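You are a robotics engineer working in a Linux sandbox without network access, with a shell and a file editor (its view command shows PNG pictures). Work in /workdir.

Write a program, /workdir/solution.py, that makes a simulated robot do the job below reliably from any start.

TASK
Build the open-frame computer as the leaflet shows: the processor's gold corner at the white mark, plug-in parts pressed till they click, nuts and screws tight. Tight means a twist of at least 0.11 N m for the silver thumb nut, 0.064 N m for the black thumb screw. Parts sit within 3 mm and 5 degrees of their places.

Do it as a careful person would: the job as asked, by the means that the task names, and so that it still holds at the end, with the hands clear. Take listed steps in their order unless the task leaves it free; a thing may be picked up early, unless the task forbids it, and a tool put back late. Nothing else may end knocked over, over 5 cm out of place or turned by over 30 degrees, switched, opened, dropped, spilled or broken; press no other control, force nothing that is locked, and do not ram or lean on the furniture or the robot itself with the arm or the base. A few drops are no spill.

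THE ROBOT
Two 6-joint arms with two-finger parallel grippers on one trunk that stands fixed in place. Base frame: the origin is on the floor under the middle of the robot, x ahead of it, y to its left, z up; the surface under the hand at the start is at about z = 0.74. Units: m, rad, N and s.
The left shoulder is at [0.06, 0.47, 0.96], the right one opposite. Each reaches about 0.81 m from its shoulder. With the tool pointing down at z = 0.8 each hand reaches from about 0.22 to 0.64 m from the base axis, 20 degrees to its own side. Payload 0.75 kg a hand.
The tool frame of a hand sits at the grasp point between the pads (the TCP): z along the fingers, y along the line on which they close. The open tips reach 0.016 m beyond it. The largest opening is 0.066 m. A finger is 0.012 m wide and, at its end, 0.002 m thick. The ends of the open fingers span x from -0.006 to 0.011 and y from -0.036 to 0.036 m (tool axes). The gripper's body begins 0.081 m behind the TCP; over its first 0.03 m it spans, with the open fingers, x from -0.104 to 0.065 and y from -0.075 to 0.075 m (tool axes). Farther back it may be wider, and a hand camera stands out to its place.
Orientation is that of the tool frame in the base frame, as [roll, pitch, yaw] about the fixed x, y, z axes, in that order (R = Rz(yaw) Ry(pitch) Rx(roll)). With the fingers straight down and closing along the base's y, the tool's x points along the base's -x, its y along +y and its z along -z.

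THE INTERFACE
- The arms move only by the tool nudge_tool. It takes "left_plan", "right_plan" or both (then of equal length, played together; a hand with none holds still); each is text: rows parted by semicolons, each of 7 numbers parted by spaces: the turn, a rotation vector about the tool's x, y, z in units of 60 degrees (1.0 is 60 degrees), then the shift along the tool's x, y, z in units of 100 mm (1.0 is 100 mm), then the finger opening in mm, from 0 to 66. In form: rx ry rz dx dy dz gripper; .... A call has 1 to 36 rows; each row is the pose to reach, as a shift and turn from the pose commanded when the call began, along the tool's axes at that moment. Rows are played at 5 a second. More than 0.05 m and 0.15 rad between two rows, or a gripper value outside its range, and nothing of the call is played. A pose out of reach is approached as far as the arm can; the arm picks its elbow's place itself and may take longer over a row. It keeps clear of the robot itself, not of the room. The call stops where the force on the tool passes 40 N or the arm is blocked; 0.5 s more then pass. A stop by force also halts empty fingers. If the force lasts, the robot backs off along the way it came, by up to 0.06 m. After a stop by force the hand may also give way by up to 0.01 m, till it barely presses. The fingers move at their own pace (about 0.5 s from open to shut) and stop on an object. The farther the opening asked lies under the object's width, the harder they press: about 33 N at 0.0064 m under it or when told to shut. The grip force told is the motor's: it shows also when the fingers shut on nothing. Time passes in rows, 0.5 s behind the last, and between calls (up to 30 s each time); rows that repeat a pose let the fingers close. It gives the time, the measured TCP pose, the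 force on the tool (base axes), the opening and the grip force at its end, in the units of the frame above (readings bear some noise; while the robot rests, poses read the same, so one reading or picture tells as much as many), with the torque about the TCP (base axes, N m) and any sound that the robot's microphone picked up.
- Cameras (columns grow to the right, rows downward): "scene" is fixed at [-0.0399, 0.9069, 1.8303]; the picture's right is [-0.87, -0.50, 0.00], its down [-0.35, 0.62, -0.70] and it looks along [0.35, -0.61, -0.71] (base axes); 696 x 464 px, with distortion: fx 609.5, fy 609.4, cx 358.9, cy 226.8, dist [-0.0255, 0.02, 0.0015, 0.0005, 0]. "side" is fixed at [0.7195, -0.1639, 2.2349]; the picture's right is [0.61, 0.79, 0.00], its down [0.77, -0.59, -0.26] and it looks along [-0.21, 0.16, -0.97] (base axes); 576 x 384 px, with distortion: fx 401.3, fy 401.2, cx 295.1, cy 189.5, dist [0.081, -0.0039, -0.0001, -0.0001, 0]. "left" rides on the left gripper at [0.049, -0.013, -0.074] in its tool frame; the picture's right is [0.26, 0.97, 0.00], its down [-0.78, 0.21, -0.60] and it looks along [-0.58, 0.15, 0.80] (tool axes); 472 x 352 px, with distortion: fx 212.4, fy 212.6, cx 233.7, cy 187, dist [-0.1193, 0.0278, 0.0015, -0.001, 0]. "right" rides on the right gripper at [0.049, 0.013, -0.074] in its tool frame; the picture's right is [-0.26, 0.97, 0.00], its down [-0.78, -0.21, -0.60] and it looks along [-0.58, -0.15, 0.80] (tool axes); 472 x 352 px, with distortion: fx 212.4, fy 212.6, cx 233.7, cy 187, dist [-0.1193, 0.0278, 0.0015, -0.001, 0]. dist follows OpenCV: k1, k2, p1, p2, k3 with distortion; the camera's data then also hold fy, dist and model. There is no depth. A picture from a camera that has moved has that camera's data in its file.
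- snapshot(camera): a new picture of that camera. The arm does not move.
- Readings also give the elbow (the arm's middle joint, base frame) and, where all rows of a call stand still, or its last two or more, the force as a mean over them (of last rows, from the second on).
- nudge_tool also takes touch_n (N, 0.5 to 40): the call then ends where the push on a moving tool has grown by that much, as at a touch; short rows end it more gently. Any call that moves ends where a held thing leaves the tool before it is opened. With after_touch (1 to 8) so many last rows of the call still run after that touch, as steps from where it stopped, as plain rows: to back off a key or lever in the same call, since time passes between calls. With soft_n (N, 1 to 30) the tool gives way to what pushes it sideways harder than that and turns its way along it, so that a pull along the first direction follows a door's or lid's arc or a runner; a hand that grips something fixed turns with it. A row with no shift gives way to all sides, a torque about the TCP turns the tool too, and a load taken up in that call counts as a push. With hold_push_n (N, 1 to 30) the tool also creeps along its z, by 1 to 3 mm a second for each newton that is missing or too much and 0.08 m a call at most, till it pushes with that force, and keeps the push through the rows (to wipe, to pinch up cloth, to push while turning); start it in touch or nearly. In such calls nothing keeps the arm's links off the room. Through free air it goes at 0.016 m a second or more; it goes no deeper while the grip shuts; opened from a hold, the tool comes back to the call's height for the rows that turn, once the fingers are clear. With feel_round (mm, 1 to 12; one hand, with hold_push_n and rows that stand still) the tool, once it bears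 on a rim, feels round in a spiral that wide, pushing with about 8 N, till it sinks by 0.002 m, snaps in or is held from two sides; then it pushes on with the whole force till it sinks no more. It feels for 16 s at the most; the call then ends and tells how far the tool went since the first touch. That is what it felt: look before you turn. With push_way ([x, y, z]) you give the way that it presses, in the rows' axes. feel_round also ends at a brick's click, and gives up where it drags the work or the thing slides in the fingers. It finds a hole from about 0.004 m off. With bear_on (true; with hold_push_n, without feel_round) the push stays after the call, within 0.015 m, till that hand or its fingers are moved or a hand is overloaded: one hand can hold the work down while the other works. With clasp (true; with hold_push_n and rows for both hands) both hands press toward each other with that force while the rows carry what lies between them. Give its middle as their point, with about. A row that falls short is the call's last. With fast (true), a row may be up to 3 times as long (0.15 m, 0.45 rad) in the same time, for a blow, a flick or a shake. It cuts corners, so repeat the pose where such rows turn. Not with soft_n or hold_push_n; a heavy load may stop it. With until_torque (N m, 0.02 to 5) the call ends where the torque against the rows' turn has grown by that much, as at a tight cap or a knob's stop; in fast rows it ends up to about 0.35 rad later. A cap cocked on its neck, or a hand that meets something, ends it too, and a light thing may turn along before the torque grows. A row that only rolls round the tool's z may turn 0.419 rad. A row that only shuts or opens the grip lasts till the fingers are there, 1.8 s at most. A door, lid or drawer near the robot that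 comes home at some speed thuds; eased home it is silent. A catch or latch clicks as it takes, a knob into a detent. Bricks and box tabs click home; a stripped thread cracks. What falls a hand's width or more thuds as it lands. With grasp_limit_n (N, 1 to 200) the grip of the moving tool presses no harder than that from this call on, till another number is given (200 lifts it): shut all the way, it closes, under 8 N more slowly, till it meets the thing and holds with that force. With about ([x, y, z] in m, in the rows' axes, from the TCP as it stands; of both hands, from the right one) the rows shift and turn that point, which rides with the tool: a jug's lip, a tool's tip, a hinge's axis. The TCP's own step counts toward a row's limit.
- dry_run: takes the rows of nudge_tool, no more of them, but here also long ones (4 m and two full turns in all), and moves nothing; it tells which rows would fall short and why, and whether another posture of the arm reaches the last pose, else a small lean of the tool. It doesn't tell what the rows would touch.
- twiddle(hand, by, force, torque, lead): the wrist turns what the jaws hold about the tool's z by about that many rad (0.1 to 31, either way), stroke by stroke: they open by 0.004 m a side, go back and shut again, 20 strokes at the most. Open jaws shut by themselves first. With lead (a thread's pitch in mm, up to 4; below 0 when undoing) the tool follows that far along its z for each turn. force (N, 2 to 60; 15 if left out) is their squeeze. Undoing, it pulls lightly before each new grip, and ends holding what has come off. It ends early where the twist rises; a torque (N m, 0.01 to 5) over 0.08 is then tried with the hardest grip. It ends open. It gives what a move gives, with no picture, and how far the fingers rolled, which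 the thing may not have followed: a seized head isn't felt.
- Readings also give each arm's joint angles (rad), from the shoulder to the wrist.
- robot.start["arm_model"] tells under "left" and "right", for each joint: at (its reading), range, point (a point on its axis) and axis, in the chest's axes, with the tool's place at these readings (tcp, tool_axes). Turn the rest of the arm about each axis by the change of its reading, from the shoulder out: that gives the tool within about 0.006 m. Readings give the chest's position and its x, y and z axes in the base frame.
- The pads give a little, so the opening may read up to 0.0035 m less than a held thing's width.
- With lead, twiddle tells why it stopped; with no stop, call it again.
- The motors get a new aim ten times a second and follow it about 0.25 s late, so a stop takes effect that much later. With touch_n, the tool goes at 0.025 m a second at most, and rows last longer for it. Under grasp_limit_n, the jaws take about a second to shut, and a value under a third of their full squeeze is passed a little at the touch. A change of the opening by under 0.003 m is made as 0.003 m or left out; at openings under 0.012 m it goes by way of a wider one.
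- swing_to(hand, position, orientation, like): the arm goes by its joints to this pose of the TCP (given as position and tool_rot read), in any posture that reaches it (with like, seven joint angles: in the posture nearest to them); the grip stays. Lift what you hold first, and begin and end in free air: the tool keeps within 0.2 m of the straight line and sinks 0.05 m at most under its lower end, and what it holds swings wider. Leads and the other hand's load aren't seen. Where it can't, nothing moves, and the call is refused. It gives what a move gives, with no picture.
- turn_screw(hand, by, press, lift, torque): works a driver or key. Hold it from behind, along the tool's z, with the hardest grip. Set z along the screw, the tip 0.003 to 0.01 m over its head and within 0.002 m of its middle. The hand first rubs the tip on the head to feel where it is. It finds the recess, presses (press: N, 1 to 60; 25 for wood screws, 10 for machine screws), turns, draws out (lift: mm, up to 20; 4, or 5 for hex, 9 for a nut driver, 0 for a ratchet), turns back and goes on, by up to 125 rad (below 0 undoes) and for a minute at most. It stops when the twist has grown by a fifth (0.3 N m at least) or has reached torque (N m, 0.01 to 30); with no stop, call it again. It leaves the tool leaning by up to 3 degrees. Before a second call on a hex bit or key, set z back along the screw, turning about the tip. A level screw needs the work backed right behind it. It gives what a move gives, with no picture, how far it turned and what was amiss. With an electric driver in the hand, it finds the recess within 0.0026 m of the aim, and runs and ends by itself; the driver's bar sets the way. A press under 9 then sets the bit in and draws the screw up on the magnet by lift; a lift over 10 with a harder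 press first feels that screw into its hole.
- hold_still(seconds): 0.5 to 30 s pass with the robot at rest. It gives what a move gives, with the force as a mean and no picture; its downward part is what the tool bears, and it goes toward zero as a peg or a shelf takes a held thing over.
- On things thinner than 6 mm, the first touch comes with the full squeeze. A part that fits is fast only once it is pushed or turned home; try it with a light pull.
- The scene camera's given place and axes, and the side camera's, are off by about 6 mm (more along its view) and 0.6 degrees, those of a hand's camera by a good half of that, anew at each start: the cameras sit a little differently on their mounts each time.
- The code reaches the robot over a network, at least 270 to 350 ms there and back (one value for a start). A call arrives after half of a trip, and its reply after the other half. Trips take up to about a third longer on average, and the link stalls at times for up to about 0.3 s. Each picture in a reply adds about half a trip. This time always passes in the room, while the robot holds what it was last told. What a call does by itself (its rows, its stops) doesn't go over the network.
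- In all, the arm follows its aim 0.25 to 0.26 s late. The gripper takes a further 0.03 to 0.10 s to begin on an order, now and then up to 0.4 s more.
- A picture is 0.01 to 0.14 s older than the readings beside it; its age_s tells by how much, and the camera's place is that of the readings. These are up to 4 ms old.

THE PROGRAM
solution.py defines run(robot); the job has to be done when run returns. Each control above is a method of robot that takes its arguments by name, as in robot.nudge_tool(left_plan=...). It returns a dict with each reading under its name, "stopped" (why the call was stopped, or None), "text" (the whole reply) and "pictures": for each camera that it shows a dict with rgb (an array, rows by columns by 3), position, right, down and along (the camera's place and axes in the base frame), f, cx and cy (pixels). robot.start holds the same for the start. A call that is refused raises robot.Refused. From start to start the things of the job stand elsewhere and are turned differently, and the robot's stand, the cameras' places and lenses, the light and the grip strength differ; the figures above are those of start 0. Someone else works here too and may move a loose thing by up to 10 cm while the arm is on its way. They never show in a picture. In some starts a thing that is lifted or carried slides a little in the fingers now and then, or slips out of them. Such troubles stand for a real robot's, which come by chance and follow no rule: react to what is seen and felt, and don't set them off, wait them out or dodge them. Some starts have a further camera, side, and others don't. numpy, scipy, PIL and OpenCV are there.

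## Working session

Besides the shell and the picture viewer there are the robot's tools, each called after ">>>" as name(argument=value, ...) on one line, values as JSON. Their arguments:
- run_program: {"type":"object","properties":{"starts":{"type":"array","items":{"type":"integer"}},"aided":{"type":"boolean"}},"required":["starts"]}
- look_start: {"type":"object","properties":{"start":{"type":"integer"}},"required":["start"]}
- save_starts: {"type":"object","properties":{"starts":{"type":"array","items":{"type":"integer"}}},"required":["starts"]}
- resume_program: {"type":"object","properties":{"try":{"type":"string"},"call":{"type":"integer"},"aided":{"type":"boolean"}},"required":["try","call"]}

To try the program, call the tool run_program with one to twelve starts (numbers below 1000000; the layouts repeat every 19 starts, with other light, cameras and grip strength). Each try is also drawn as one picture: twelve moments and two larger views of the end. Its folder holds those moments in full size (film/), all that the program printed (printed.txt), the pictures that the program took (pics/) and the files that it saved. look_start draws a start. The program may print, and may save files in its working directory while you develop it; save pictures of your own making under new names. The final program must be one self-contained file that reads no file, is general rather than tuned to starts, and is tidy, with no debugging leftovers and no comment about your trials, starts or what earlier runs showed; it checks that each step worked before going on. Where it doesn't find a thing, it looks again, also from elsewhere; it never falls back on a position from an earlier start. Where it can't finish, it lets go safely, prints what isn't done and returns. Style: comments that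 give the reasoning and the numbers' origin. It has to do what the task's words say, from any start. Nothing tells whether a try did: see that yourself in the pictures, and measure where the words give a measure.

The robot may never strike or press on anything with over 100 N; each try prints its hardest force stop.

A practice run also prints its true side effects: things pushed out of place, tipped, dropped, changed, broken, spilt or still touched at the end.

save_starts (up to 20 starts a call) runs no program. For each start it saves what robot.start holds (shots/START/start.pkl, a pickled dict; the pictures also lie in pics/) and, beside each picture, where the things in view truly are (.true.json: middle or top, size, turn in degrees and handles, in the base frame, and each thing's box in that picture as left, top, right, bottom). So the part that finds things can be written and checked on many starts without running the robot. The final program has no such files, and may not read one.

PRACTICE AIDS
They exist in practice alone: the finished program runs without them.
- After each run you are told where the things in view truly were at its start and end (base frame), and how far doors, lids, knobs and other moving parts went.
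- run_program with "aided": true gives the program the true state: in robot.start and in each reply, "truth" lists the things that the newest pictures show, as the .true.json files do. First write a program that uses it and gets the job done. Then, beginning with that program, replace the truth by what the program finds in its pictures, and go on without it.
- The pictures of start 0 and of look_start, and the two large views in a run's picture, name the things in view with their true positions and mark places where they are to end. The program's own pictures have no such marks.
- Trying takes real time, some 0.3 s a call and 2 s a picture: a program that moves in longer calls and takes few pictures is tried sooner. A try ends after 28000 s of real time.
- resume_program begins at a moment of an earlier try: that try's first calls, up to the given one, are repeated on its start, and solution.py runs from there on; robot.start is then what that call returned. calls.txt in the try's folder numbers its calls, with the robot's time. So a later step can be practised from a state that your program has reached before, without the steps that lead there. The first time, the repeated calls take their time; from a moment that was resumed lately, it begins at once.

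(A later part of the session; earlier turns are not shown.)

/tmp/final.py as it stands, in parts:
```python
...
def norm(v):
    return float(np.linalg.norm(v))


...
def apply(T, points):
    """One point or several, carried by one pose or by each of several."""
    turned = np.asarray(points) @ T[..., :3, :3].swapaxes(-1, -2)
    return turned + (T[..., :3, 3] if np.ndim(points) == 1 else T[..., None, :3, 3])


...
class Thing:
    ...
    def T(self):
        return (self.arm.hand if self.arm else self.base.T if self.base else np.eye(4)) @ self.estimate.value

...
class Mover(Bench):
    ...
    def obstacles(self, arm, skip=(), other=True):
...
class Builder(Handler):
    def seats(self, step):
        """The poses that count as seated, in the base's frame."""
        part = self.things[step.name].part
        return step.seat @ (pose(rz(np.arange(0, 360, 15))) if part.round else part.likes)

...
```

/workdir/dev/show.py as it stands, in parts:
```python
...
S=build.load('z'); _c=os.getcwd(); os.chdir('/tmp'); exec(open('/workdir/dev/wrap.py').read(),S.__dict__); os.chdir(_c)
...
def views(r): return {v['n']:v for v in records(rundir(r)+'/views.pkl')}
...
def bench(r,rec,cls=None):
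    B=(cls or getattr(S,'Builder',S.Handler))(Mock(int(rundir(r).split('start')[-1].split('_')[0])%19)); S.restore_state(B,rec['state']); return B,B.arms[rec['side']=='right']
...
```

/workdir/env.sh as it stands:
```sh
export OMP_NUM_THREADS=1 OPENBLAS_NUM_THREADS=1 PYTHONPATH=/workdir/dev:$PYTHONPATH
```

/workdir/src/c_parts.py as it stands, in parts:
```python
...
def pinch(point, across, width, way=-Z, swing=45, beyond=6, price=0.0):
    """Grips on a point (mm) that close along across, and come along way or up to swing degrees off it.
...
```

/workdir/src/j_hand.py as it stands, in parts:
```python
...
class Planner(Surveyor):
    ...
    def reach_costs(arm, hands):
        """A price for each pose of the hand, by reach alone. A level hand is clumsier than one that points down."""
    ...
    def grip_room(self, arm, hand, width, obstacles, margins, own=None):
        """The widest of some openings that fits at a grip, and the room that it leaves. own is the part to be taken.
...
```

View /workdir/runs/036_start233/film.png

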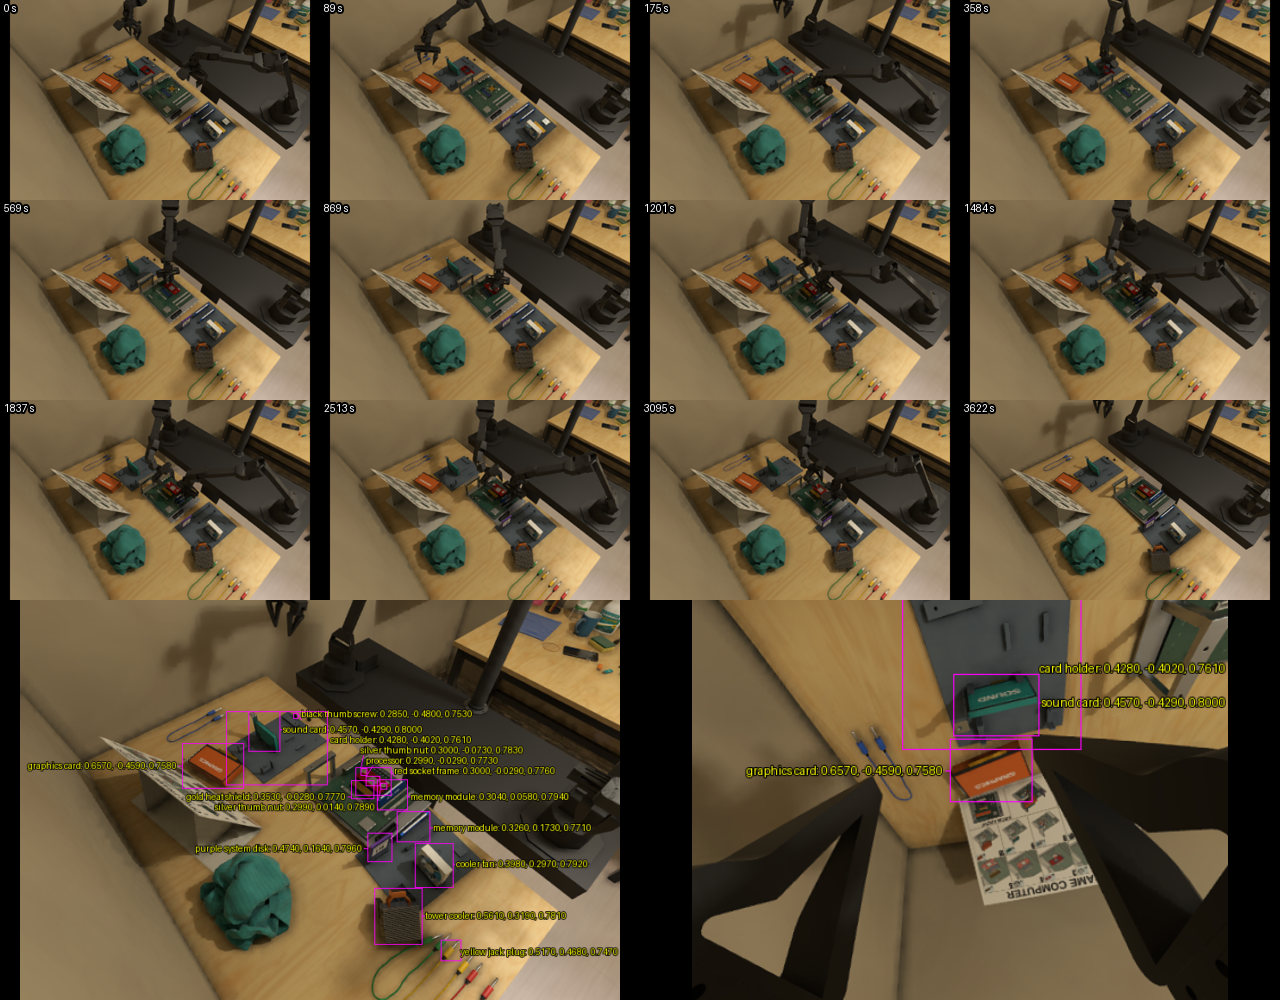

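```bash
cd /workdir; . ./env.sh; cd dev; timeout 200 python3 why3.py 36_243 574 "sound card" 40 | grep "^right [0-9]" | head -40; grep -n "sound card\|def along_top\|def pinch\|def dangling" -A7 ../src/c_parts.py | head -120
```

```text
right 51 0.9 take 0.2 [  5. -43.  67.] [ 0.    0.71 -0.71] room -7.4 frame -7.4
right 50 0.9 take 0.2 [  5. -43.  67.] [ 0.    0.71 -0.71] room -7.3 frame -7.3
right 49 1.2 take 0.2 [  5. -42.  67.] [ 0.    0.61 -0.79] room -7.9 frame -7.9
right 48 1.2 take 0.2 [  5. -42.  67.] [ 0.    0.61 -0.79] room -7.2 frame -7.2
right 25 1.6 take 0.2 [ 5. -8. 67.] [ 0.    0.71 -0.71] room -9.5 frame -9.5
right 24 1.6 take 0.2 [ 5. -8. 67.] [ 0.    0.71 -0.71] room -9.4 frame -9.4
right 96 2.0 take 2.8 [ -1. -74. 101.] [-0.05  1.   -0.  ] room -6.7 graphics card -6.7
right 104 2.0 take 0.7 [ -1. -75. 109.] [-0.05  1.   -0.  ] room -6.7 graphics card -6.7
right 108 2.0 take 3.0 [ -2. -76. 101.] [-0.05  1.   -0.  ] room -6.7 graphics card -6.7
right 121 2.0 take 2.1 [ -2. -79. 105.] [-0.05  1.   -0.  ] room -6.7 graphics card -6.7
right 122 2.0 take 1.2 [ -2. -79. 109.] [-0.05  1.   -0.  ] room -6.7 graphics card -6.7
right 127 2.0 take inf [ -2. -80. 105.] [-0.05  1.   -0.  ] room -6.7 graphics card -6.7
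right 126 2.0 take inf [ -1. -80. 101.] [-0.05  1.   -0.  ] room -6.7 graphics card -6.7
right 116 2.0 take 0.9 [ -2. -78. 109.] [-0.05  1.   -0.  ] room -6.7 graphics card -6.7
right 114 2.0 take 3.4 [ -2. -78. 101.] [-0.05  1.   -0.  ] room -6.7 graphics card -6.7
right 115 2.0 take 1.7 [ -2. -78. 105.] [-0.05  1.   -0.  ] room -6.7 graphics card -6.7
right 120 2.0 take inf [ -2. -79. 101.] [-0.05  1.   -0.  ] room -6.7 graphics card -6.7
right 97 2.0 take 1.4 [ -2. -73. 105.] [-0.05  1.   -0.  ] room -6.7 graphics card -6.7
right 98 2.0 take 0.6 [ -1. -74. 109.] [-0.05  1.   -0.  ] room -6.7 graphics card -6.7
right 103 2.0 take 1.4 [ -2. -75. 105.] [-0.05  1.   -0.  ] room -6.7 graphics card -6.7
right 102 2.0 take 2.9 [ -1. -75. 101.] [-0.05  1.   -0.  ] room -6.7 graphics card -6.7
right 109 2.0 take 1.5 [ -2. -76. 105.] [-0.05  1.   -0.  ] room -6.7 graphics card -6.7
right 110 2.0 take 0.7 [ -2. -76. 109.] [-0.05  1.   -0.  ] room -6.7 graphics card -6.7
right 91 2.0 take 1.4 [ -1. -72. 105.] [-0.05  1.   -0.  ] room -6.7 graphics card -6.7
right 80 2.0 take 0.6 [  1. -70. 109.] [-0.05  1.   -0.  ] room -6.7 graphics card -6.7
right 86 2.0 take 0.6 [  0. -71. 109.] [-0.05  1.   -0.  ] room -6.7 graphics card -6.7
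right 85 2.0 take 1.4 [ -0. -71. 105.] [-0.05  1.   -0.  ] room -6.7 graphics card -6.7
right 84 2.0 take 2.8 [  0. -71. 101.] [-0.05  1.   -0.  ] room -6.7 graphics card -6.7
right 90 2.0 take 2.8 [ -0. -72. 101.] [-0.05  1.   -0.  ] room -6.7 graphics card -6.7
right 92 2.0 take 0.6 [ -0. -72. 109.] [-0.05  1.   -0.  ] room -6.7 graphics card -6.7
right 78 2.0 take 3.0 [  1. -70. 101.] [-0.05  1.   -0.  ] room -6.7 graphics card -6.7
right 79 2.0 take 1.5 [  1. -70. 105.] [-0.05  1.   -0.  ] room -6.7 graphics card -6.7
right 192 2.0 take inf [ 19. -78. 101.] [-0.05  1.   -0.  ] room -6.7 graphics card -6.7
right 163 2.0 take inf [ 17. -84. 105.] [-0.05  1.   -0.  ] room -6.7 graphics card -6.7
right 164 2.0 take inf [ 17. -84. 109.] [-0.05  1.   -0.  ] room -6.7 graphics card -6.7
right 162 2.0 take inf [ 17. -84. 101.] [-0.05  1.   -0.  ] room -6.7 graphics card -6.7
right 175 2.0 take inf [ 19. -82. 105.] [-0.05  1.   -0.  ] room -6.7 graphics card -6.7
right 170 2.0 take inf [ 17. -83. 109.] [-0.05  1.   -0.  ] room -6.7 graphics card -6.7
right 169 2.0 take inf [ 18. -83. 105.] [-0.05  1.   -0.  ] room -6.7 graphics card -6.7
right 174 2.0 take inf [ 18. -81. 101.] [-0.05  1.   -0.  ] room -6.7 graphics card -6.7
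140:def pinch(point, across, width, way=-Z, swing=45, beyond=6, price=0.0):
141-    """Grips on a point (mm) that close along across, and come along way or up to swing degrees off it.
142-
143-    The tips reach beyond mm past the point.
144-    """
145-    grips = []
146-    for angle, side in itertools.product(np.arange(-swing, swing + 1, 7.5), (1, -1)):
147-        y, z = side * unit(across), turn(unit(across) * angle * DEG) @ unit(way)
--
155:def along_top(middle, way, shifts, across, width, beyond):
156-    """Grips on the top edge of a flat part, the dearer the farther from its centre of mass."""
157-    return [grip for shift in shifts for grip in pinch(middle + way * shift, across, width, beyond=beyond, price=(shift / 32) ** 2)]
158-
159-
160-def repeated(grips, turns):
161-    """The grips, carried over to other sides of a part."""
162-    return [grip._replace(hand=hand, carried=hand) for grip in grips for hand in turns @ grip.hand]
--
178:def dangling(point, centre, across, width, ways, beyond, leans=(0,), price=1.0):
179-    """Grips so far from the centre of mass that the part swings down under them when it is lifted.
180-
181-    On a thin tab the hand may also lean out of its plane.
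182-    """
183-    down = np.subtract(centre, point) * (1 - np.abs(across))
184-    hung = itertools.cycle(pinch(point, across, width, down, 0, beyond))
185-    grips = zip((grip for way in ways for grip in pinch(point, across, width, way, 45, beyond, price)), hung)
--
224:    'sound card': Part(SOUND_CARD, 0.1, (Z, X, -X, -Y), (-Y,), (5, -10, 48), along_top((4.8, -5, 64), Y, (0, -35, 35), X, 15.2, 12)
225-                       + dangling((8.5, -77.5, 105.2), (5, -10, 48), Z, 1.5, [X, -X], 5, (-20, 0, 20))),
226-    'graphics card': Part(GRAPHICS_CARD, 0.3, (X, -X, Z, -Y, unit([1, 0, 1]), unit([-1, 0, 1]), unit([-1, 0, 2])), (-Y,), (15, -10, 58),
227-                          along_top((15.3, -8, 84), Y, (0, -24, 28, -52, 56), X, 36.6, 12)
228-                          + pinch((15.3, 55, 58), X, 36.6, -Y, 45, 12, 2)
229-                          + [grip for y, price in ((-105, 1), (-109.3, 2), (-114.5, 4))
230-                             for grip in dangling((8.5, y, 105.2), (15, -10, 58), Z, 1.5, [X, -X], 5, (-20, 0, 20), price)]),
231-    'screw': Part(SCREW, 0.01, stands=(-X,), centre=(0, 0, 17), round=True,
```

```bash
cd /workdir; . ./env.sh; cd dev; timeout 200 python3 show.py 36_228:368,370,374,378 "heat shield" 60 x; cp /tmp/a.png /tmp/a1.png; timeout 200 python3 why2.py 36_228 378 "heat shield" 5
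```

```text
378 True [[ 0.7  -0.02 -0.71  0.32]
 [ 0.01  1.   -0.01  0.35]
 [ 0.71  0.    0.7   0.75]
 [ 0.    0.    0.    1.  ]]
[]
left 22 0.4 [  0. -10.  20.] [ 0.55  0.62 -0.56] room -35.6 keepoff -35.6
left 23 0.4 [  0. -10.  20.] [ 0.55  0.62 -0.56] room -33.8 keepoff -33.8
left 20 0.5 [ 0. -8. 20.] [ 0.61  0.51 -0.61] room -36.9 keepoff -36.9
left 21 0.5 [ 0. -8. 20.] [ 0.61  0.51 -0.61] room -36.9 keepoff -36.9
left 18 0.6 [ 0. -6. 21.] [ 0.65  0.4  -0.65] room -36.2 keepoff -36.2
no way to take the heat shield to its place
122.50382995605469
```

View /tmp/a1.png

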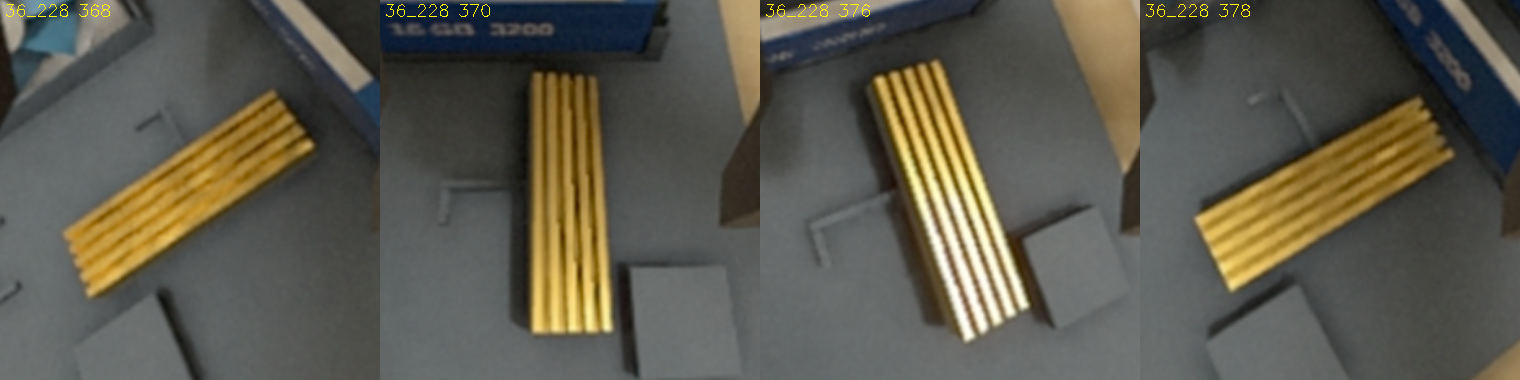

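```bash
cd /workdir; . ./env.sh; cd dev; timeout 200 python3 show.py 36_228:368,370,374,378 "heat shield,left tray" 60; grep -n "SHIELD\|heat shield" -A2 ../src/c_parts.py | head -30; cat ../src/i_find.py | sed -n 1,175p
```

```text
80:SHIELD = Shape(box('gold', 11, 40, (0, 5.5)) + placed(box('gold', 1, 40, (5.5, 13)), *[(5 * k, 0, 0) for k in range(-2, 3)]))
81-
82-MEMORY = Shape(box('board', 66.6, 0.8, (0, 35.3)) + box('navy', 62.1, 3.5, (9.4, 39.3)) + box('white', 51, 3.4, (39.3, 39.5)))
--
216:    'heat shield': Part(SHIELD, 0.03, grips=pinch((0, 0, 3.5), X, 22, beyond=0), likes=HALF_TURN),
217-    'memory': Part(MEMORY, 0.04, (Z, Y), (), grips=along_top((0, 0, 28), X, (0, -35, 35), Y, 7, 10), likes=HALF_TURN),
218-    'cooler': Part(COOLER, 0.3, (unit([0.89, 0, -0.45]), Z, Y, -Y, -X, -Z, unit([0.64, 0, 0.77])), (Y, -Y, -Z, Z), (0, 0, 68),


# ----------------------------------------------------------------------------------------------
# Finding things.
# ----------------------------------------------------------------------------------------------

FIXED = ('frame', 'left tray', 'right tray')
# Where each part stands in its holder, if it is there.
HOLDERS = {
    'processor': ('left tray', at(-115.4, 55.5, 14.4)), 'heat shield': ('left tray', at(-55, 55, 6)),
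    'memory 1': ('left tray', at(-50, -40, 6)), 'memory 2': ('left tray', at(-50, -88, 6)),
    'disk': ('left tray', at(100, -75, 6)), 'socket frame': ('right tray', at(-50, 45, 14)),
    'sound card': ('right tray', at(20.1, -8.2, 7)), 'fan': ('left tray', at(10, 50, 6)),
    'cooler': ('left tray', at(114.5, 50, 6)), 'graphics card': ('right tray', at(90.6, 23.9, 7))}


@functools.cache
def as_sought(name, gone):
    """A tray is plain grey and may be half covered, so it is sought together with the parts that stand in it."""
    if not name.endswith('tray'):
        return PARTS[name]
    solids = PARTS[name].shape.solids
    for other, (holder, T) in list(HOLDERS.items())[:7]:
        if holder == name and other not in gone:
            solids = solids + placed(PARTS[other.rstrip(' 12')].shape.solids, T[:3, 3] / MM)
    return Part(Shape(solids))


class MAP:
    """A grid over the bench, for maps of heights above the table."""
    LOW, STEP, SHAPE = np.array([0.1, -0.7]), 3 * MM, (300, 467)

    @classmethod
    def cells(cls, points):
        cells = np.clip(np.rint((points[..., :2] - cls.LOW) / cls.STEP), 0, np.subtract(cls.SHAPE, 1)).astype(np.int32)
        return cells[..., 0], cells[..., 1]


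def region_round(place, reach):
    """A rectangle round a place, as far as it is on the table and within reach."""
    return np.clip(np.array([place[:2] - reach, place[:2] + reach]), (0.17, -0.66), (0.82, 0.66))


def within(region, place):
    return bool(((place[:2] > region[0]) & (place[:2] < region[1])).all())


def pushed(mm):
    """The doubt about something that may have slid on the table by about so much."""
    return spread(np.array([mm, mm, 0]), np.array([0, 0, mm / 4]))


Guess = collections.namedtuple('Guess', 'merit T belief colour')


class Finder(Mover):
    GOOD = 0.38  # the merit of a right guess is 0.4 to 0.75, that of a wrong one mostly under 0.35

    def evidence(self, views):
        return [Evidence(self.refresh(view)) for view in views]

    def heights(self, skip=None):
        """The height of the known things over each cell of the map."""
        heights = np.zeros(MAP.SHAPE, np.float32)
        solids = [apply(thing.T, corners) for thing in self.things.values() if thing.found and thing is not skip
                  for corners in thing.part.shape.corners]
        for corners in sorted(solids, key=lambda corners: corners[:, 2].max()):
            cv2.fillConvexPoly(heights, cv2.convexHull(np.column_stack(MAP.cells(corners)[::-1])), corners[:, 2].max() - TABLE)
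        return heights

    def map_clutter(self, views):
        """Marks where the pictures show something else than the table or a tray, such as a cable."""
        xy = MAP.LOW + np.moveaxis(np.indices(MAP.SHAPE), 0, -1) * MAP.STEP
        points, odd, seen = np.insert(xy, 2, TABLE, axis=2), 0, 0.1
        for e in self.evidence(views):
            pixels, depth = e.view.project(points)
            sight = e.view.inside(pixels) & (depth > 0.05) & (depth < e.view.lookup(e.depth, pixels) + 15 * MM)
            odd, seen = odd + sight * (e.view.lookup(e.known - e.anything, pixels) < -2), seen + sight
        self.clutter = (cv2.blur(odd / seen, (3, 3)) > 0.4).astype(np.float32)

    def table_edge(self):
        """The x of the table's near edge, as far as the floor beyond it looks different."""
        return MAP.LOW[0] + MAP.STEP * np.nonzero(self.clutter[:42, 60:-60].mean(1) > 0.2)[0].max(initial=23)

    def oddness(self, thing):
        """From 0 to 2: how far a loose thing is from lying as it can, and how deep it is in something else."""
        tilt = np.arccos(np.clip((thing.part.rests @ (thing.T @ thing.part.likes)[:, 2, :3].T).max(), -1, 1))
        points = apply(thing.T, thing.part.cloud)
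        gaps = [points[:, 2] - TABLE, *(t.part.shape.gap(apply(inv(t.T), points))
                                        for t in self.things.values() if t.found and t is not thing)]
        return np.clip(tilt / (25 * DEG) - 0.3, 0, 1) + np.clip(abs(np.min(gaps)) / (6 * MM) - 0.5, 0, 1)

    def weigh(self, thing, evidence, T, cov, J=None, lying=True):
        """Tries a pose in the views that show most of it. Its merit is mainly the share of edges that fit."""
        before, shape = self.belief.saved(), thing.part.shape
        self.put(thing, T, cov, J)
        seen = np.array([e.score(shape, T[None])[1][0] for e in evidence])
        fits = [self.track(thing, evidence[k].view, 0.1) for k in np.argsort(-seen)[:3] if seen[k] >= min(0.15 * seen.max(), 600)]
        gain, pixels = np.sum([e.score(shape, (e.T @ inv(self.refresh(e.view).T) @ thing.T)[None]) for e in evidence], 0)[:, 0]
        edges = sum(fit.quality * fit.weight for fit in fits) / (sum(fit.weight for fit in fits) + 10)
        merit = edges + 0.06 * gain / (pixels + 30) - (0.1 * self.oddness(thing) if thing.part.loose and lying else 0)
        guess = Guess(merit, thing.T, self.belief.saved(), gain / (pixels + 30))
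        self.belief.restore(before)
        thing.found = False
        return guess

    def guesses(self, thing, evidence, places, count=6):
        """Poses near these places, the best first."""
        part = thing.part
        if part.loose:
            yaws, cov = np.arange(0, 360, 15), spread(0.1 * part.shape.radius / MM + 1.5, 9)
        else:  # These stand flat on the table and roughly face the robot.
            yaws, cov = np.arange(-45, 46, 15), spread(np.array([20, 20, 0.3]), np.array([0.1, 0.1, 5]))
        # A part that has dropped may lie on the board, whose slots and sockets are up to 26 mm high.
        levels = np.clip(cv2.medianBlur(self.heights(), 5)[MAP.cells(places)] - 6 * MM, 0, 20 * MM) * part.loose
        found = sorted((search(part, evidence, place, count, yaws, level) for place, level in zip(places, levels)),
                       key=lambda poses: -poses[0][0])
        found = [[(score, T) for score, T in poses if part.loose or T[0, 0] > 0.6] for poses in found]
        poses = [T for rank, poses in enumerate(found) for _, T in poses[:max(1, count - 3 * rank)]]
        return sorted((self.weigh(thing, evidence, T, cov) for T in poses), key=lambda guess: -guess.merit)

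    def adopt(self, thing, guess, least):
        if guess.merit > least:
            self.belief.restore(guess.belief)
            thing.found = True
        return thing.found

    def in_holder(self, thing):
        holder, local = HOLDERS[thing.name]
        holder = self.things[holder]
        return holder.T @ local, spread(1.2, 1.5), lever(holder.T[:3, :3] @ local[:3, 3]) @ holder.J

    def is_in_holder(self, thing):
        return thing.name in HOLDERS and norm(thing.centre - apply(self.in_holder(thing)[0], thing.part.centre)) < 5 * MM

    def track_fixed(self, thing, view):
        """The frame and the trays only stand on the table. One that is in plain view but does not fit has been pushed along."""
        fit = self.track(thing, view, 0.3)
        if fit.quality < 0.3 and fit.weight > 80:
            before = self.belief.saved()
            self.belief.loosen(thing.estimate, pushed(12))
            again, accept = self.fit(view, thing.name, thing.J)
            self.note('refit', thing.name, fit.quality, fit.weight, again.quality, change(fit.T, again.T)[:3] / MM)
            near = norm(change(fit.T, again.T)[:3]) < 13 * MM
            if again.quality > (np.clip(2 * fit.quality, 0.3, 0.42) if near else 0.42):
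                accept()
            else:
                self.belief.restore(before)
                thing.misfits += fit.quality < 0.15
        elif fit.quality > 0.3:
            thing.misfits = 0

    def glance(self, arm, *things):
        """A picture from where the hand is. The fixed things in it tell where that is; then the named things are fitted."""
        view = self.view(arm)
        for name in FIXED:
            if self.things[name].found:
                self.track_fixed(self.things[name], view)
        view.fits = [(self.track_held if thing.arm else self.track)(thing, view) for thing in things]
        return view

    def look(self, target, distance, elevations=(75, 60, 45), points=None, earlier=(), arms=None, skip=None):
        """Looks at a place with the hand that is better placed, and from another side than in the earlier views."""
        def price(cameras):
            ways = -cameras[:, :3, 2]
            return sum(2.5 * np.exp((ways @ -view.T[:3, 2] - 1) / 0.12) for view in earlier)

        arms = arms or sorted(self.arms, key=lambda arm: norm(arm.shoulder - target))
        for arm, farther in itertools.product(arms, (0, 0.04, 0.1)):
            if not arm.held:
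                with contextlib.suppress(Trouble):
                    self.clear_for(arm, target)
                    self.go(arm, self.viewpoint(arm, target, distance + farther, elevations, points, price, skip), arm.OPEN)
                    return self.glance(arm)
        raise Trouble('no place to look from')
```

View /tmp/a.png

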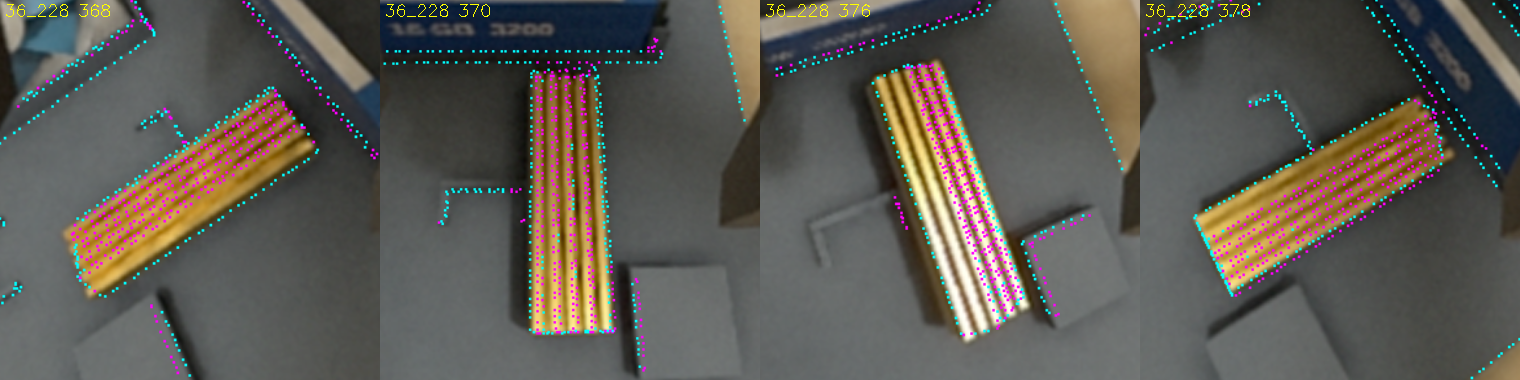

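```bash
cd /workdir; . ./env.sh; cd dev; grep -n "def effort" -A10 ../src/*.py; grep -n "def joints_for" -A28 ../src/f_arm.py; grep -n "def confirm" -A24 ../src/i_small.py; grep -n "^SOUND_CARD" -B6 -A4 ../src/c_parts.py; cat > why4.py <<'EOF'
from show import *
V=views('36_243'); n=min(V,key=lambda k:abs(k-574)); B,_=bench('36_243',V[n]); th=B.things['sound card']
st=[s for s in S.STEPS if s.name==th.name][0]; goal=(B.things[st.base].T@B.seats(st))[0]; arm=B.arms[1]; obs=B.obstacles(arm,[th],other=False)
for y in (-58,-50,-40,-30,-20,-5):
    row=[]
    for k,g in enumerate(S.pinch((4.8,y,64),S.X,15.2,swing=60,beyond=12)):
        h=goal@g.hand
        if h[1,2]<0.2: continue
        d=np.linalg.norm(S.apply(h,-S.Z*arm.HAND)-arm.shoulder); c=B.reach_costs(arm,h[None])[0]
        try: room=min(B.grip_room(arm,h,g.width,obs,[m])[0] for m in (0,4))
        except Exception as e: room=np.nan
        row.append('%2.0f/%d d%.0f c%.1f r%.0f'%(np.degrees(np.arcsin(h[1,2])),k%2,d*1e3,c,room*1e3))
    print(y,' | '.join(row[::2])); print('   ',' | '.join(row[1::2]))
EOF
timeout 100 python3 why4.py
```

```text
../src/h_moves.py:20:def effort(q):
../src/h_moves.py-21-    """A price for a posture: the arm is clumsy with a nearly straight elbow or wrist, and near its limits."""
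../src/h_moves.py-22-    leeway = np.minimum(q - Arm.LOW, Arm.HIGH - q)
../src/h_moves.py-23-    return np.where(leeway.min(-1) > 0, np.exp(-np.maximum(leeway, 0) / 0.25) @ [1, 1, 1.5, 1, 1.5, 1], np.inf)
../src/h_moves.py-24-
../src/h_moves.py-25-
../src/h_moves.py-26-def travel(a, b):
../src/h_moves.py-27-    """About how many seconds lie between two postures."""
../src/h_moves.py-28-    return (np.abs(b - a) * [2.2, 2, 1.6, 1.4, 1.4, 1.4]).max(-1)
../src/h_moves.py-29-
../src/h_moves.py-30-
105:    def joints_for(self, hand):
106-        return self.ik(changed(hand, -self.rest.value)) - self.offsets.value
107-
108-    @property
109-    def hand(self):
110-        return self.hand_at(self.q)
111-
112-    @property
113-    def tip(self):
114-        return apply(self.hand, TIP)
115-
116-    @property
117-    def force(self):
118-        return np.array(self.reply[self.side + '_contact_force'])
119-
120-    def errors(self, q):
121-        """How the hand's true pose depends on the filter's errors."""
122-        return self.jacobian(q) @ self.offsets.J + self.rest.J
123-
124-    def carried(self, estimate, q):
125-        """The same for something that rides with the hand."""
126-        R = self.hand_at(q)[:3, :3]
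127-        return lever(R @ estimate.value[:3, 3]) @ self.errors(q) + both(R) @ estimate.J
128-
129-    def take(self, reply):
130-        """Takes in new readings. The unsteady part of the error is a new one after some 0.15 m or 0.6 rad."""
131-        before, self.reply = self.fk(self.q), reply
132-        self.q, self.width = self.ik(self.reading()), reply[self.side + '_width']
133-        step = change(before, self.reading())
244:    def confirm(self, thing, view):
245-        """Makes sure that a view shows a thing where it is believed to be."""
246-        if thing.part.round:
247-            thing.found = False
248-            match = Match(thing.kind, self.evidence([view])[0], thing.centre, [thing.T[:3, :3]])
249-            quality = match.at(0, thing.centre + np.insert(square(3).reshape(-1, 2), 2, 0, axis=1) * MM).max()
250-            thing.found = quality > 0.12 - self.leniency(thing)
251-            if thing.found:
252-                self.track(thing, view)
253-        else:
254-            least = 0.25 - 1.3 * self.leniency(thing)
255-            quality = self.track(thing, view, least).quality
256-            thing.found = quality > least or bool(self.try_shifts(
257-                thing, view, np.array([0 * X, X, -X, Y, -Y]) @ view.T[:3, :3].T * 6 * MM,
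258-                lambda: self.belief.loosen(thing.estimate, spread(4, 3)), 0.31))
259-        self.note('confirm', thing.name, quality)
260-        if not thing.found:
261-            thing.misfits += 1
262-            raise Trouble(f'the {thing.kind} is not where it was')
263-
264-    def survey(self):
265-        """Looks over the bench from above the tallest thing, and finds everything on it."""
266-        views = {arm: [self.view(arm, self.link.start['pictures'][arm.side])] for arm in self.arms}
267-        for arm in self.arms:
268-            middle = np.array([0.41, 0.06 * arm.sign, TABLE])
88-             (-11, 0, 0), (0, 0, 0), (11, 0, 0))
89-    + mirrored(box('black', (-51, -12), (46.5, 49.5), (28, 63)) + box('black', (-51, -22), (36, 46.5), (28, 31))
90-               + box('black', (-51, -49), (39, 46.5), (31, 63)), 1))
91-
92-FAN = Shape(fan_housing() + rod('white', (0, 46), 16.9, (-11.3, 12.5), axis=0) + rod('sky', (0, 46), 42, (-6.2, 2.5), axis=0))
93-
94:SOUND_CARD = Shape(bracket(-76.8) + box('teal', (-2.8, -0.8), (-57.4, 47.9), (16.7, 79)) + box('gold', 0.85, 12.5, (0, 8.6))
95-                   + box('black', 0.8, (-63.3, 49.6), (8.6, 80.5)) + box('teal', (0.8, 12.4), (-60.6, 49.6), (13, 80.5)))
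96-
97-GRAPHICS_CARD = Shape(
98-    bracket(-108.6) + box('orange', (-3, -0.8), (-89.4, 74.6), (16.8, 104.8)) + box('black', 0.8, (-95.1, 75.5), (8.6, 106))
-58 15/0 d616 cinf r-7 | 22/0 d601 cinf r-7 | 30/0 d587 c1.3 r-6 | 37/0 d575 c0.9 r-8 | 45/0 d565 c0.8 r-7 | 52/0 d557 c0.7 r-7 | 60/0 d552 c0.7 r-16
    15/1 d616 cinf r-7 | 22/1 d601 cinf r-7 | 30/1 d587 c1.3 r-7 | 37/1 d575 c0.9 r-7 | 45/1 d565 c0.8 r-7 | 52/1 d557 c0.7 r-7 | 60/1 d552 c0.7 r-7
-50 15/0 d620 cinf r-7 | 22/0 d605 cinf r-7 | 30/0 d591 c1.6 r-7 | 37/0 d579 c1.0 r-8 | 45/0 d569 c0.8 r-7 | 52/0 d560 c0.7 r-7 | 60/0 d555 c0.7 r-12
    15/1 d620 cinf r-7 | 22/1 d605 cinf r-7 | 30/1 d591 c1.6 r-8 | 37/1 d579 c1.0 r-7 | 45/1 d569 c0.8 r-7 | 52/1 d560 c0.7 r-7 | 60/1 d555 c0.7 r-7
-40 15/0 d626 cinf r-8 | 22/0 d611 cinf r-8 | 30/0 d597 cinf r-8 | 37/0 d584 c1.2 r-7 | 45/0 d573 c0.9 r-7 | 52/0 d565 c0.8 r-8 | 60/0 d559 c0.8 r-9
    15/1 d626 cinf r-7 | 22/1 d611 cinf r-7 | 30/1 d597 cinf r-7 | 37/1 d584 c1.2 r-8 | 45/1 d573 c0.9 r-7 | 52/1 d565 c0.8 r-7 | 60/1 d559 c0.8 r-8
-30 15/0 d632 cinf r-8 | 22/0 d617 cinf r-7 | 30/0 d602 cinf r-8 | 37/0 d589 c1.4 r-7 | 45/0 d578 c1.0 r-8 | 52/0 d570 c0.9 r-7 | 60/0 d564 c0.9 r-8
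    15/1 d632 cinf r-8 | 22/1 d617 cinf r-8 | 30/1 d602 cinf r-8 | 37/1 d589 c1.4 r-8 | 45/1 d578 c1.0 r-8 | 52/1 d570 c0.9 r-8 | 60/1 d564 c0.9 r-8
-20 15/0 d638 cinf r-6 | 22/0 d622 cinf r-5 | 30/0 d608 cinf r-5 | 37/0 d595 c1.8 r-8 | 45/0 d584 c1.2 r-8 | 52/0 d575 c1.0 r-9 | 60/0 d569 c0.9 r-9
    15/1 d638 cinf r-8 | 22/1 d622 cinf r-7 | 30/1 d608 cinf r-6 | 37/1 d595 c1.8 r-9 | 45/1 d584 c1.2 r-8 | 52/1 d575 c1.0 r-8 | 60/1 d569 c1.0 r-9
-5 15/0 d648 cinf r-2 | 22/0 d631 cinf r1 | 30/0 d616 cinf r1 | 37/0 d603 cinf r-2 | 45/0 d591 c1.6 r-9 | 52/0 d582 c1.2 r-9 | 60/0 d576 c1.1 r-9
    15/1 d648 cinf r-5 | 22/1 d631 cinf r-3 | 30/1 d616 cinf r-1 | 37/1 d603 cinf r-9 | 45/1 d591 c1.6 r-10 | 52/1 d582 c1.2 r-9 | 60/1 d576 c1.1 r-10
```

```bash
cd /workdir; . ./env.sh; cd dev; sed -n 136,156p ../src/c_parts.py; cat > why4.py <<'EOF'
from show import *
V=views('36_243'); n=min(V,key=lambda k:abs(k-574)); B,_=bench('36_243',V[n]); th=B.things['sound card']
st=[s for s in S.STEPS if s.name==th.name][0]; goal=(B.things[st.base].T@B.seats(st))[0]; arm=B.arms[1]; obs=B.obstacles(arm,[th],other=False)
for z,b in ((72,8),(74,6),(76,6)):
  for y in (-45,-35,-25,-15,-5,5):
    row=[]
    for k,g in enumerate(S.pinch((4.8,y,z),S.X,15.2,swing=60,beyond=b)):
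        h=goal@g.hand
        c=B.reach_costs(arm,h[None])[0]
        if h[1,2]<0.2 or not np.isfinite(c): continue
        room=min(B.grip_room(arm,h,g.width,obs,[m])[0] for m in (0,4))
        row.append('%2.0f/%d c%.1f r%.0f'%(np.degrees(np.arcsin(h[1,2])),k%2,c,room*1e3))
    print(z,b,y,' | '.join(row))
EOF
timeout 100 python3 why4.py; grep -h "LEG sound" ../runs/036_start2*/log.txt | cut -c1-150
```

```text
# In a shove the fingers do not shut at all, but only bear on the part in this direction.
Grip = collections.namedtuple('Grip', 'hand carried width price shove', defaults=(np.zeros(3),))


def pinch(point, across, width, way=-Z, swing=45, beyond=6, price=0.0):
    """Grips on a point (mm) that close along across, and come along way or up to swing degrees off it.

    The tips reach beyond mm past the point.
    """
    grips = []
    for angle, side in itertools.product(np.arange(-swing, swing + 1, 7.5), (1, -1)):
        y, z = side * unit(across), turn(unit(across) * angle * DEG) @ unit(way)
        hand = pose(np.c_[np.cross(y, z), y, z], np.array(point) * MM) @ at(0, 0, beyond - 16)
        if beyond == 0:  # Then it is the corners of a leaning hand's tips that come down to the point.
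            hand = moved(hand, -unit(way) * max(np.array([-6, 6]) * (hand[:3, 0] @ unit(way))) * MM)
        grips.append(Grip(hand, hand, width * MM, price + (angle / 40) ** 2))
    return grips


def along_top(middle, way, shifts, across, width, beyond):
    """Grips on the top edge of a flat part, the dearer the farther from its centre of mass."""
72 8 -45 37/0 c1.0 r-6 | 37/1 c1.0 r-7 | 45/0 c0.8 r-7 | 45/1 c0.8 r-7 | 52/0 c0.7 r-6 | 52/1 c0.7 r-6 | 60/0 c0.7 r-7 | 60/1 c0.7 r-7
72 8 -35 37/0 c1.2 r-7 | 37/1 c1.2 r-8 | 45/0 c0.9 r-7 | 45/1 c0.9 r-7 | 52/0 c0.8 r-7 | 52/1 c0.8 r-8 | 60/0 c0.8 r-7 | 60/1 c0.8 r-7
72 8 -25 37/0 c1.6 r-7 | 37/1 c1.5 r-8 | 45/0 c1.1 r-7 | 45/1 c1.0 r-7 | 52/0 c0.9 r-8 | 52/1 c0.9 r-8 | 60/0 c0.8 r-8 | 60/1 c0.8 r-8
72 8 -15 45/0 c1.2 r-8 | 45/1 c1.2 r-8 | 52/0 c1.0 r-8 | 52/1 c1.0 r-8 | 60/0 c0.9 r-9 | 60/1 c0.9 r-8
72 8 -5 45/0 c1.5 r-4 | 45/1 c1.5 r-7 | 52/0 c1.1 r-9 | 52/1 c1.1 r-9 | 60/0 c1.0 r-9 | 60/1 c1.0 r-9
72 8 5 52/0 c1.3 r-7 | 52/1 c1.3 r-9 | 60/0 c1.2 r-10 | 60/1 c1.2 r-10
74 6 -45 37/0 c1.0 r-7 | 37/1 c1.0 r-7 | 45/0 c0.8 r-7 | 45/1 c0.8 r-7 | 52/0 c0.7 r-7 | 52/1 c0.7 r-7 | 60/0 c0.7 r-6 | 60/1 c0.7 r-7
74 6 -35 37/0 c1.2 r-8 | 37/1 c1.2 r-7 | 45/0 c0.9 r-6 | 45/1 c0.9 r-7 | 52/0 c0.8 r-7 | 52/1 c0.8 r-7 | 60/0 c0.7 r-7 | 60/1 c0.7 r-7
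74 6 -25 37/0 c1.5 r-5 | 37/1 c1.5 r-6 | 45/0 c1.0 r-8 | 45/1 c1.0 r-8 | 52/0 c0.9 r-8 | 52/1 c0.9 r-8 | 60/0 c0.8 r-8 | 60/1 c0.8 r-8
74 6 -15 45/0 c1.2 r-6 | 45/1 c1.2 r-7 | 52/0 c1.0 r-8 | 52/1 c1.0 r-8 | 60/0 c0.9 r-8 | 60/1 c0.9 r-8
74 6 -5 45/0 c1.5 r-2 | 45/1 c1.4 r-6 | 52/0 c1.1 r-9 | 52/1 c1.1 r-9 | 60/0 c1.0 r-9 | 60/1 c1.0 r-9
74 6 5 45/0 c1.9 r2 | 45/1 c1.8 r-6 | 52/0 c1.3 r-5 | 52/1 c1.3 r-8 | 60/0 c1.1 r-8 | 60/1 c1.1 r-9
76 6 -45 37/0 c1.0 r-7 | 37/1 c1.0 r-7 | 45/0 c0.8 r-7 | 45/1 c0.8 r-6 | 52/0 c0.7 r-6 | 52/1 c0.7 r-7 | 60/0 c0.7 r-7 | 60/1 c0.7 r-7
76 6 -35 37/0 c1.2 r-7 | 37/1 c1.2 r-7 | 45/0 c0.9 r-7 | 45/1 c0.9 r-7 | 52/0 c0.8 r-7 | 52/1 c0.8 r-8 | 60/0 c0.7 r-7 | 60/1 c0.7 r-7
76 6 -25 37/0 c1.5 r-4 | 37/1 c1.5 r-5 | 45/0 c1.0 r-8 | 45/1 c1.0 r-7 | 52/0 c0.9 r-7 | 52/1 c0.9 r-7 | 60/0 c0.8 r-7 | 60/1 c0.8 r-8
76 6 -15 45/0 c1.2 r-6 | 45/1 c1.2 r-8 | 52/0 c1.0 r-8 | 52/1 c1.0 r-8 | 60/0 c0.9 r-9 | 60/1 c0.9 r-7
76 6 -5 45/0 c1.5 r-1 | 45/1 c1.4 r-4 | 52/0 c1.1 r-8 | 52/1 c1.1 r-7 | 60/0 c1.0 r-8 | 60/1 c1.0 r-8
76 6 5 45/0 c1.9 r2 | 45/1 c1.8 r-4 | 52/0 c1.3 r-4 | 52/1 c1.3 r-8 | 60/0 c1.1 r-9 | 60/1 c1.1 r-10
639 1632 LEG sound card right 0.627 True [0.016 0.133 -0.991] [-0.001 0.131 -0.991] [0.51 -0.151 0.759] [0.001 0.001 1] True 
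504 1321 LEG sound card right 0.924 True [-0.004 0.258 -0.966] [-0.002 0.26 -0.966] [0.518 -0.102 0.759] [0.001 0.001 1] True 
539 1426 LEG sound card right 1.18 True [-0.003 0.378 -0.926] [-0.001 0.384 -0.923] [0.504 -0.052 0.759] [0.001 0.001 1] True 
610 1690 LEG sound card right 1.23 True [-0.004 0.382 -0.924] [-0.003 0.384 -0.923] [0.507 -0.051 0.759] [0 0.001 1] True 
540 1426 LEG sound card right 1.23 True [-0.004 0.378 -0.926] [-0 0.383 -0.924] [0.506 -0.051 0.759] [-0 0 1] True 
569 1534 LEG sound card right 1.18 True [0.011 0.377 -0.926] [0.002 0.383 -0.924] [0.505 -0.059 0.759] [0 0 1] True 
541 1447 LEG sound card right 1.89 True [0.002 0.499 -0.866] [0.001 0.502 -0.865] [0.508 -0.006 0.759] [-0.002 0.002 1] True 
572 1536 LEG sound card right 1.28 True [0.007 0.381 -0.925] [0 0.383 -0.924] [0.461 -0 0.759] [0 0 1] True 
512 1334 LEG sound card right 1.25 True [0.004 0.383 -0.924] [-0.003 0.383 -0.924] [0.461 -0 0.758] [-0.002 0.001 1] True 
```

```bash
cd /workdir; . ./env.sh; cd dev; timeout 200 python3 show.py 36_233:427,429,437,438,548,549,578,579 "memory 1,memory 2,frame" 80
```

```text
(no output)
```

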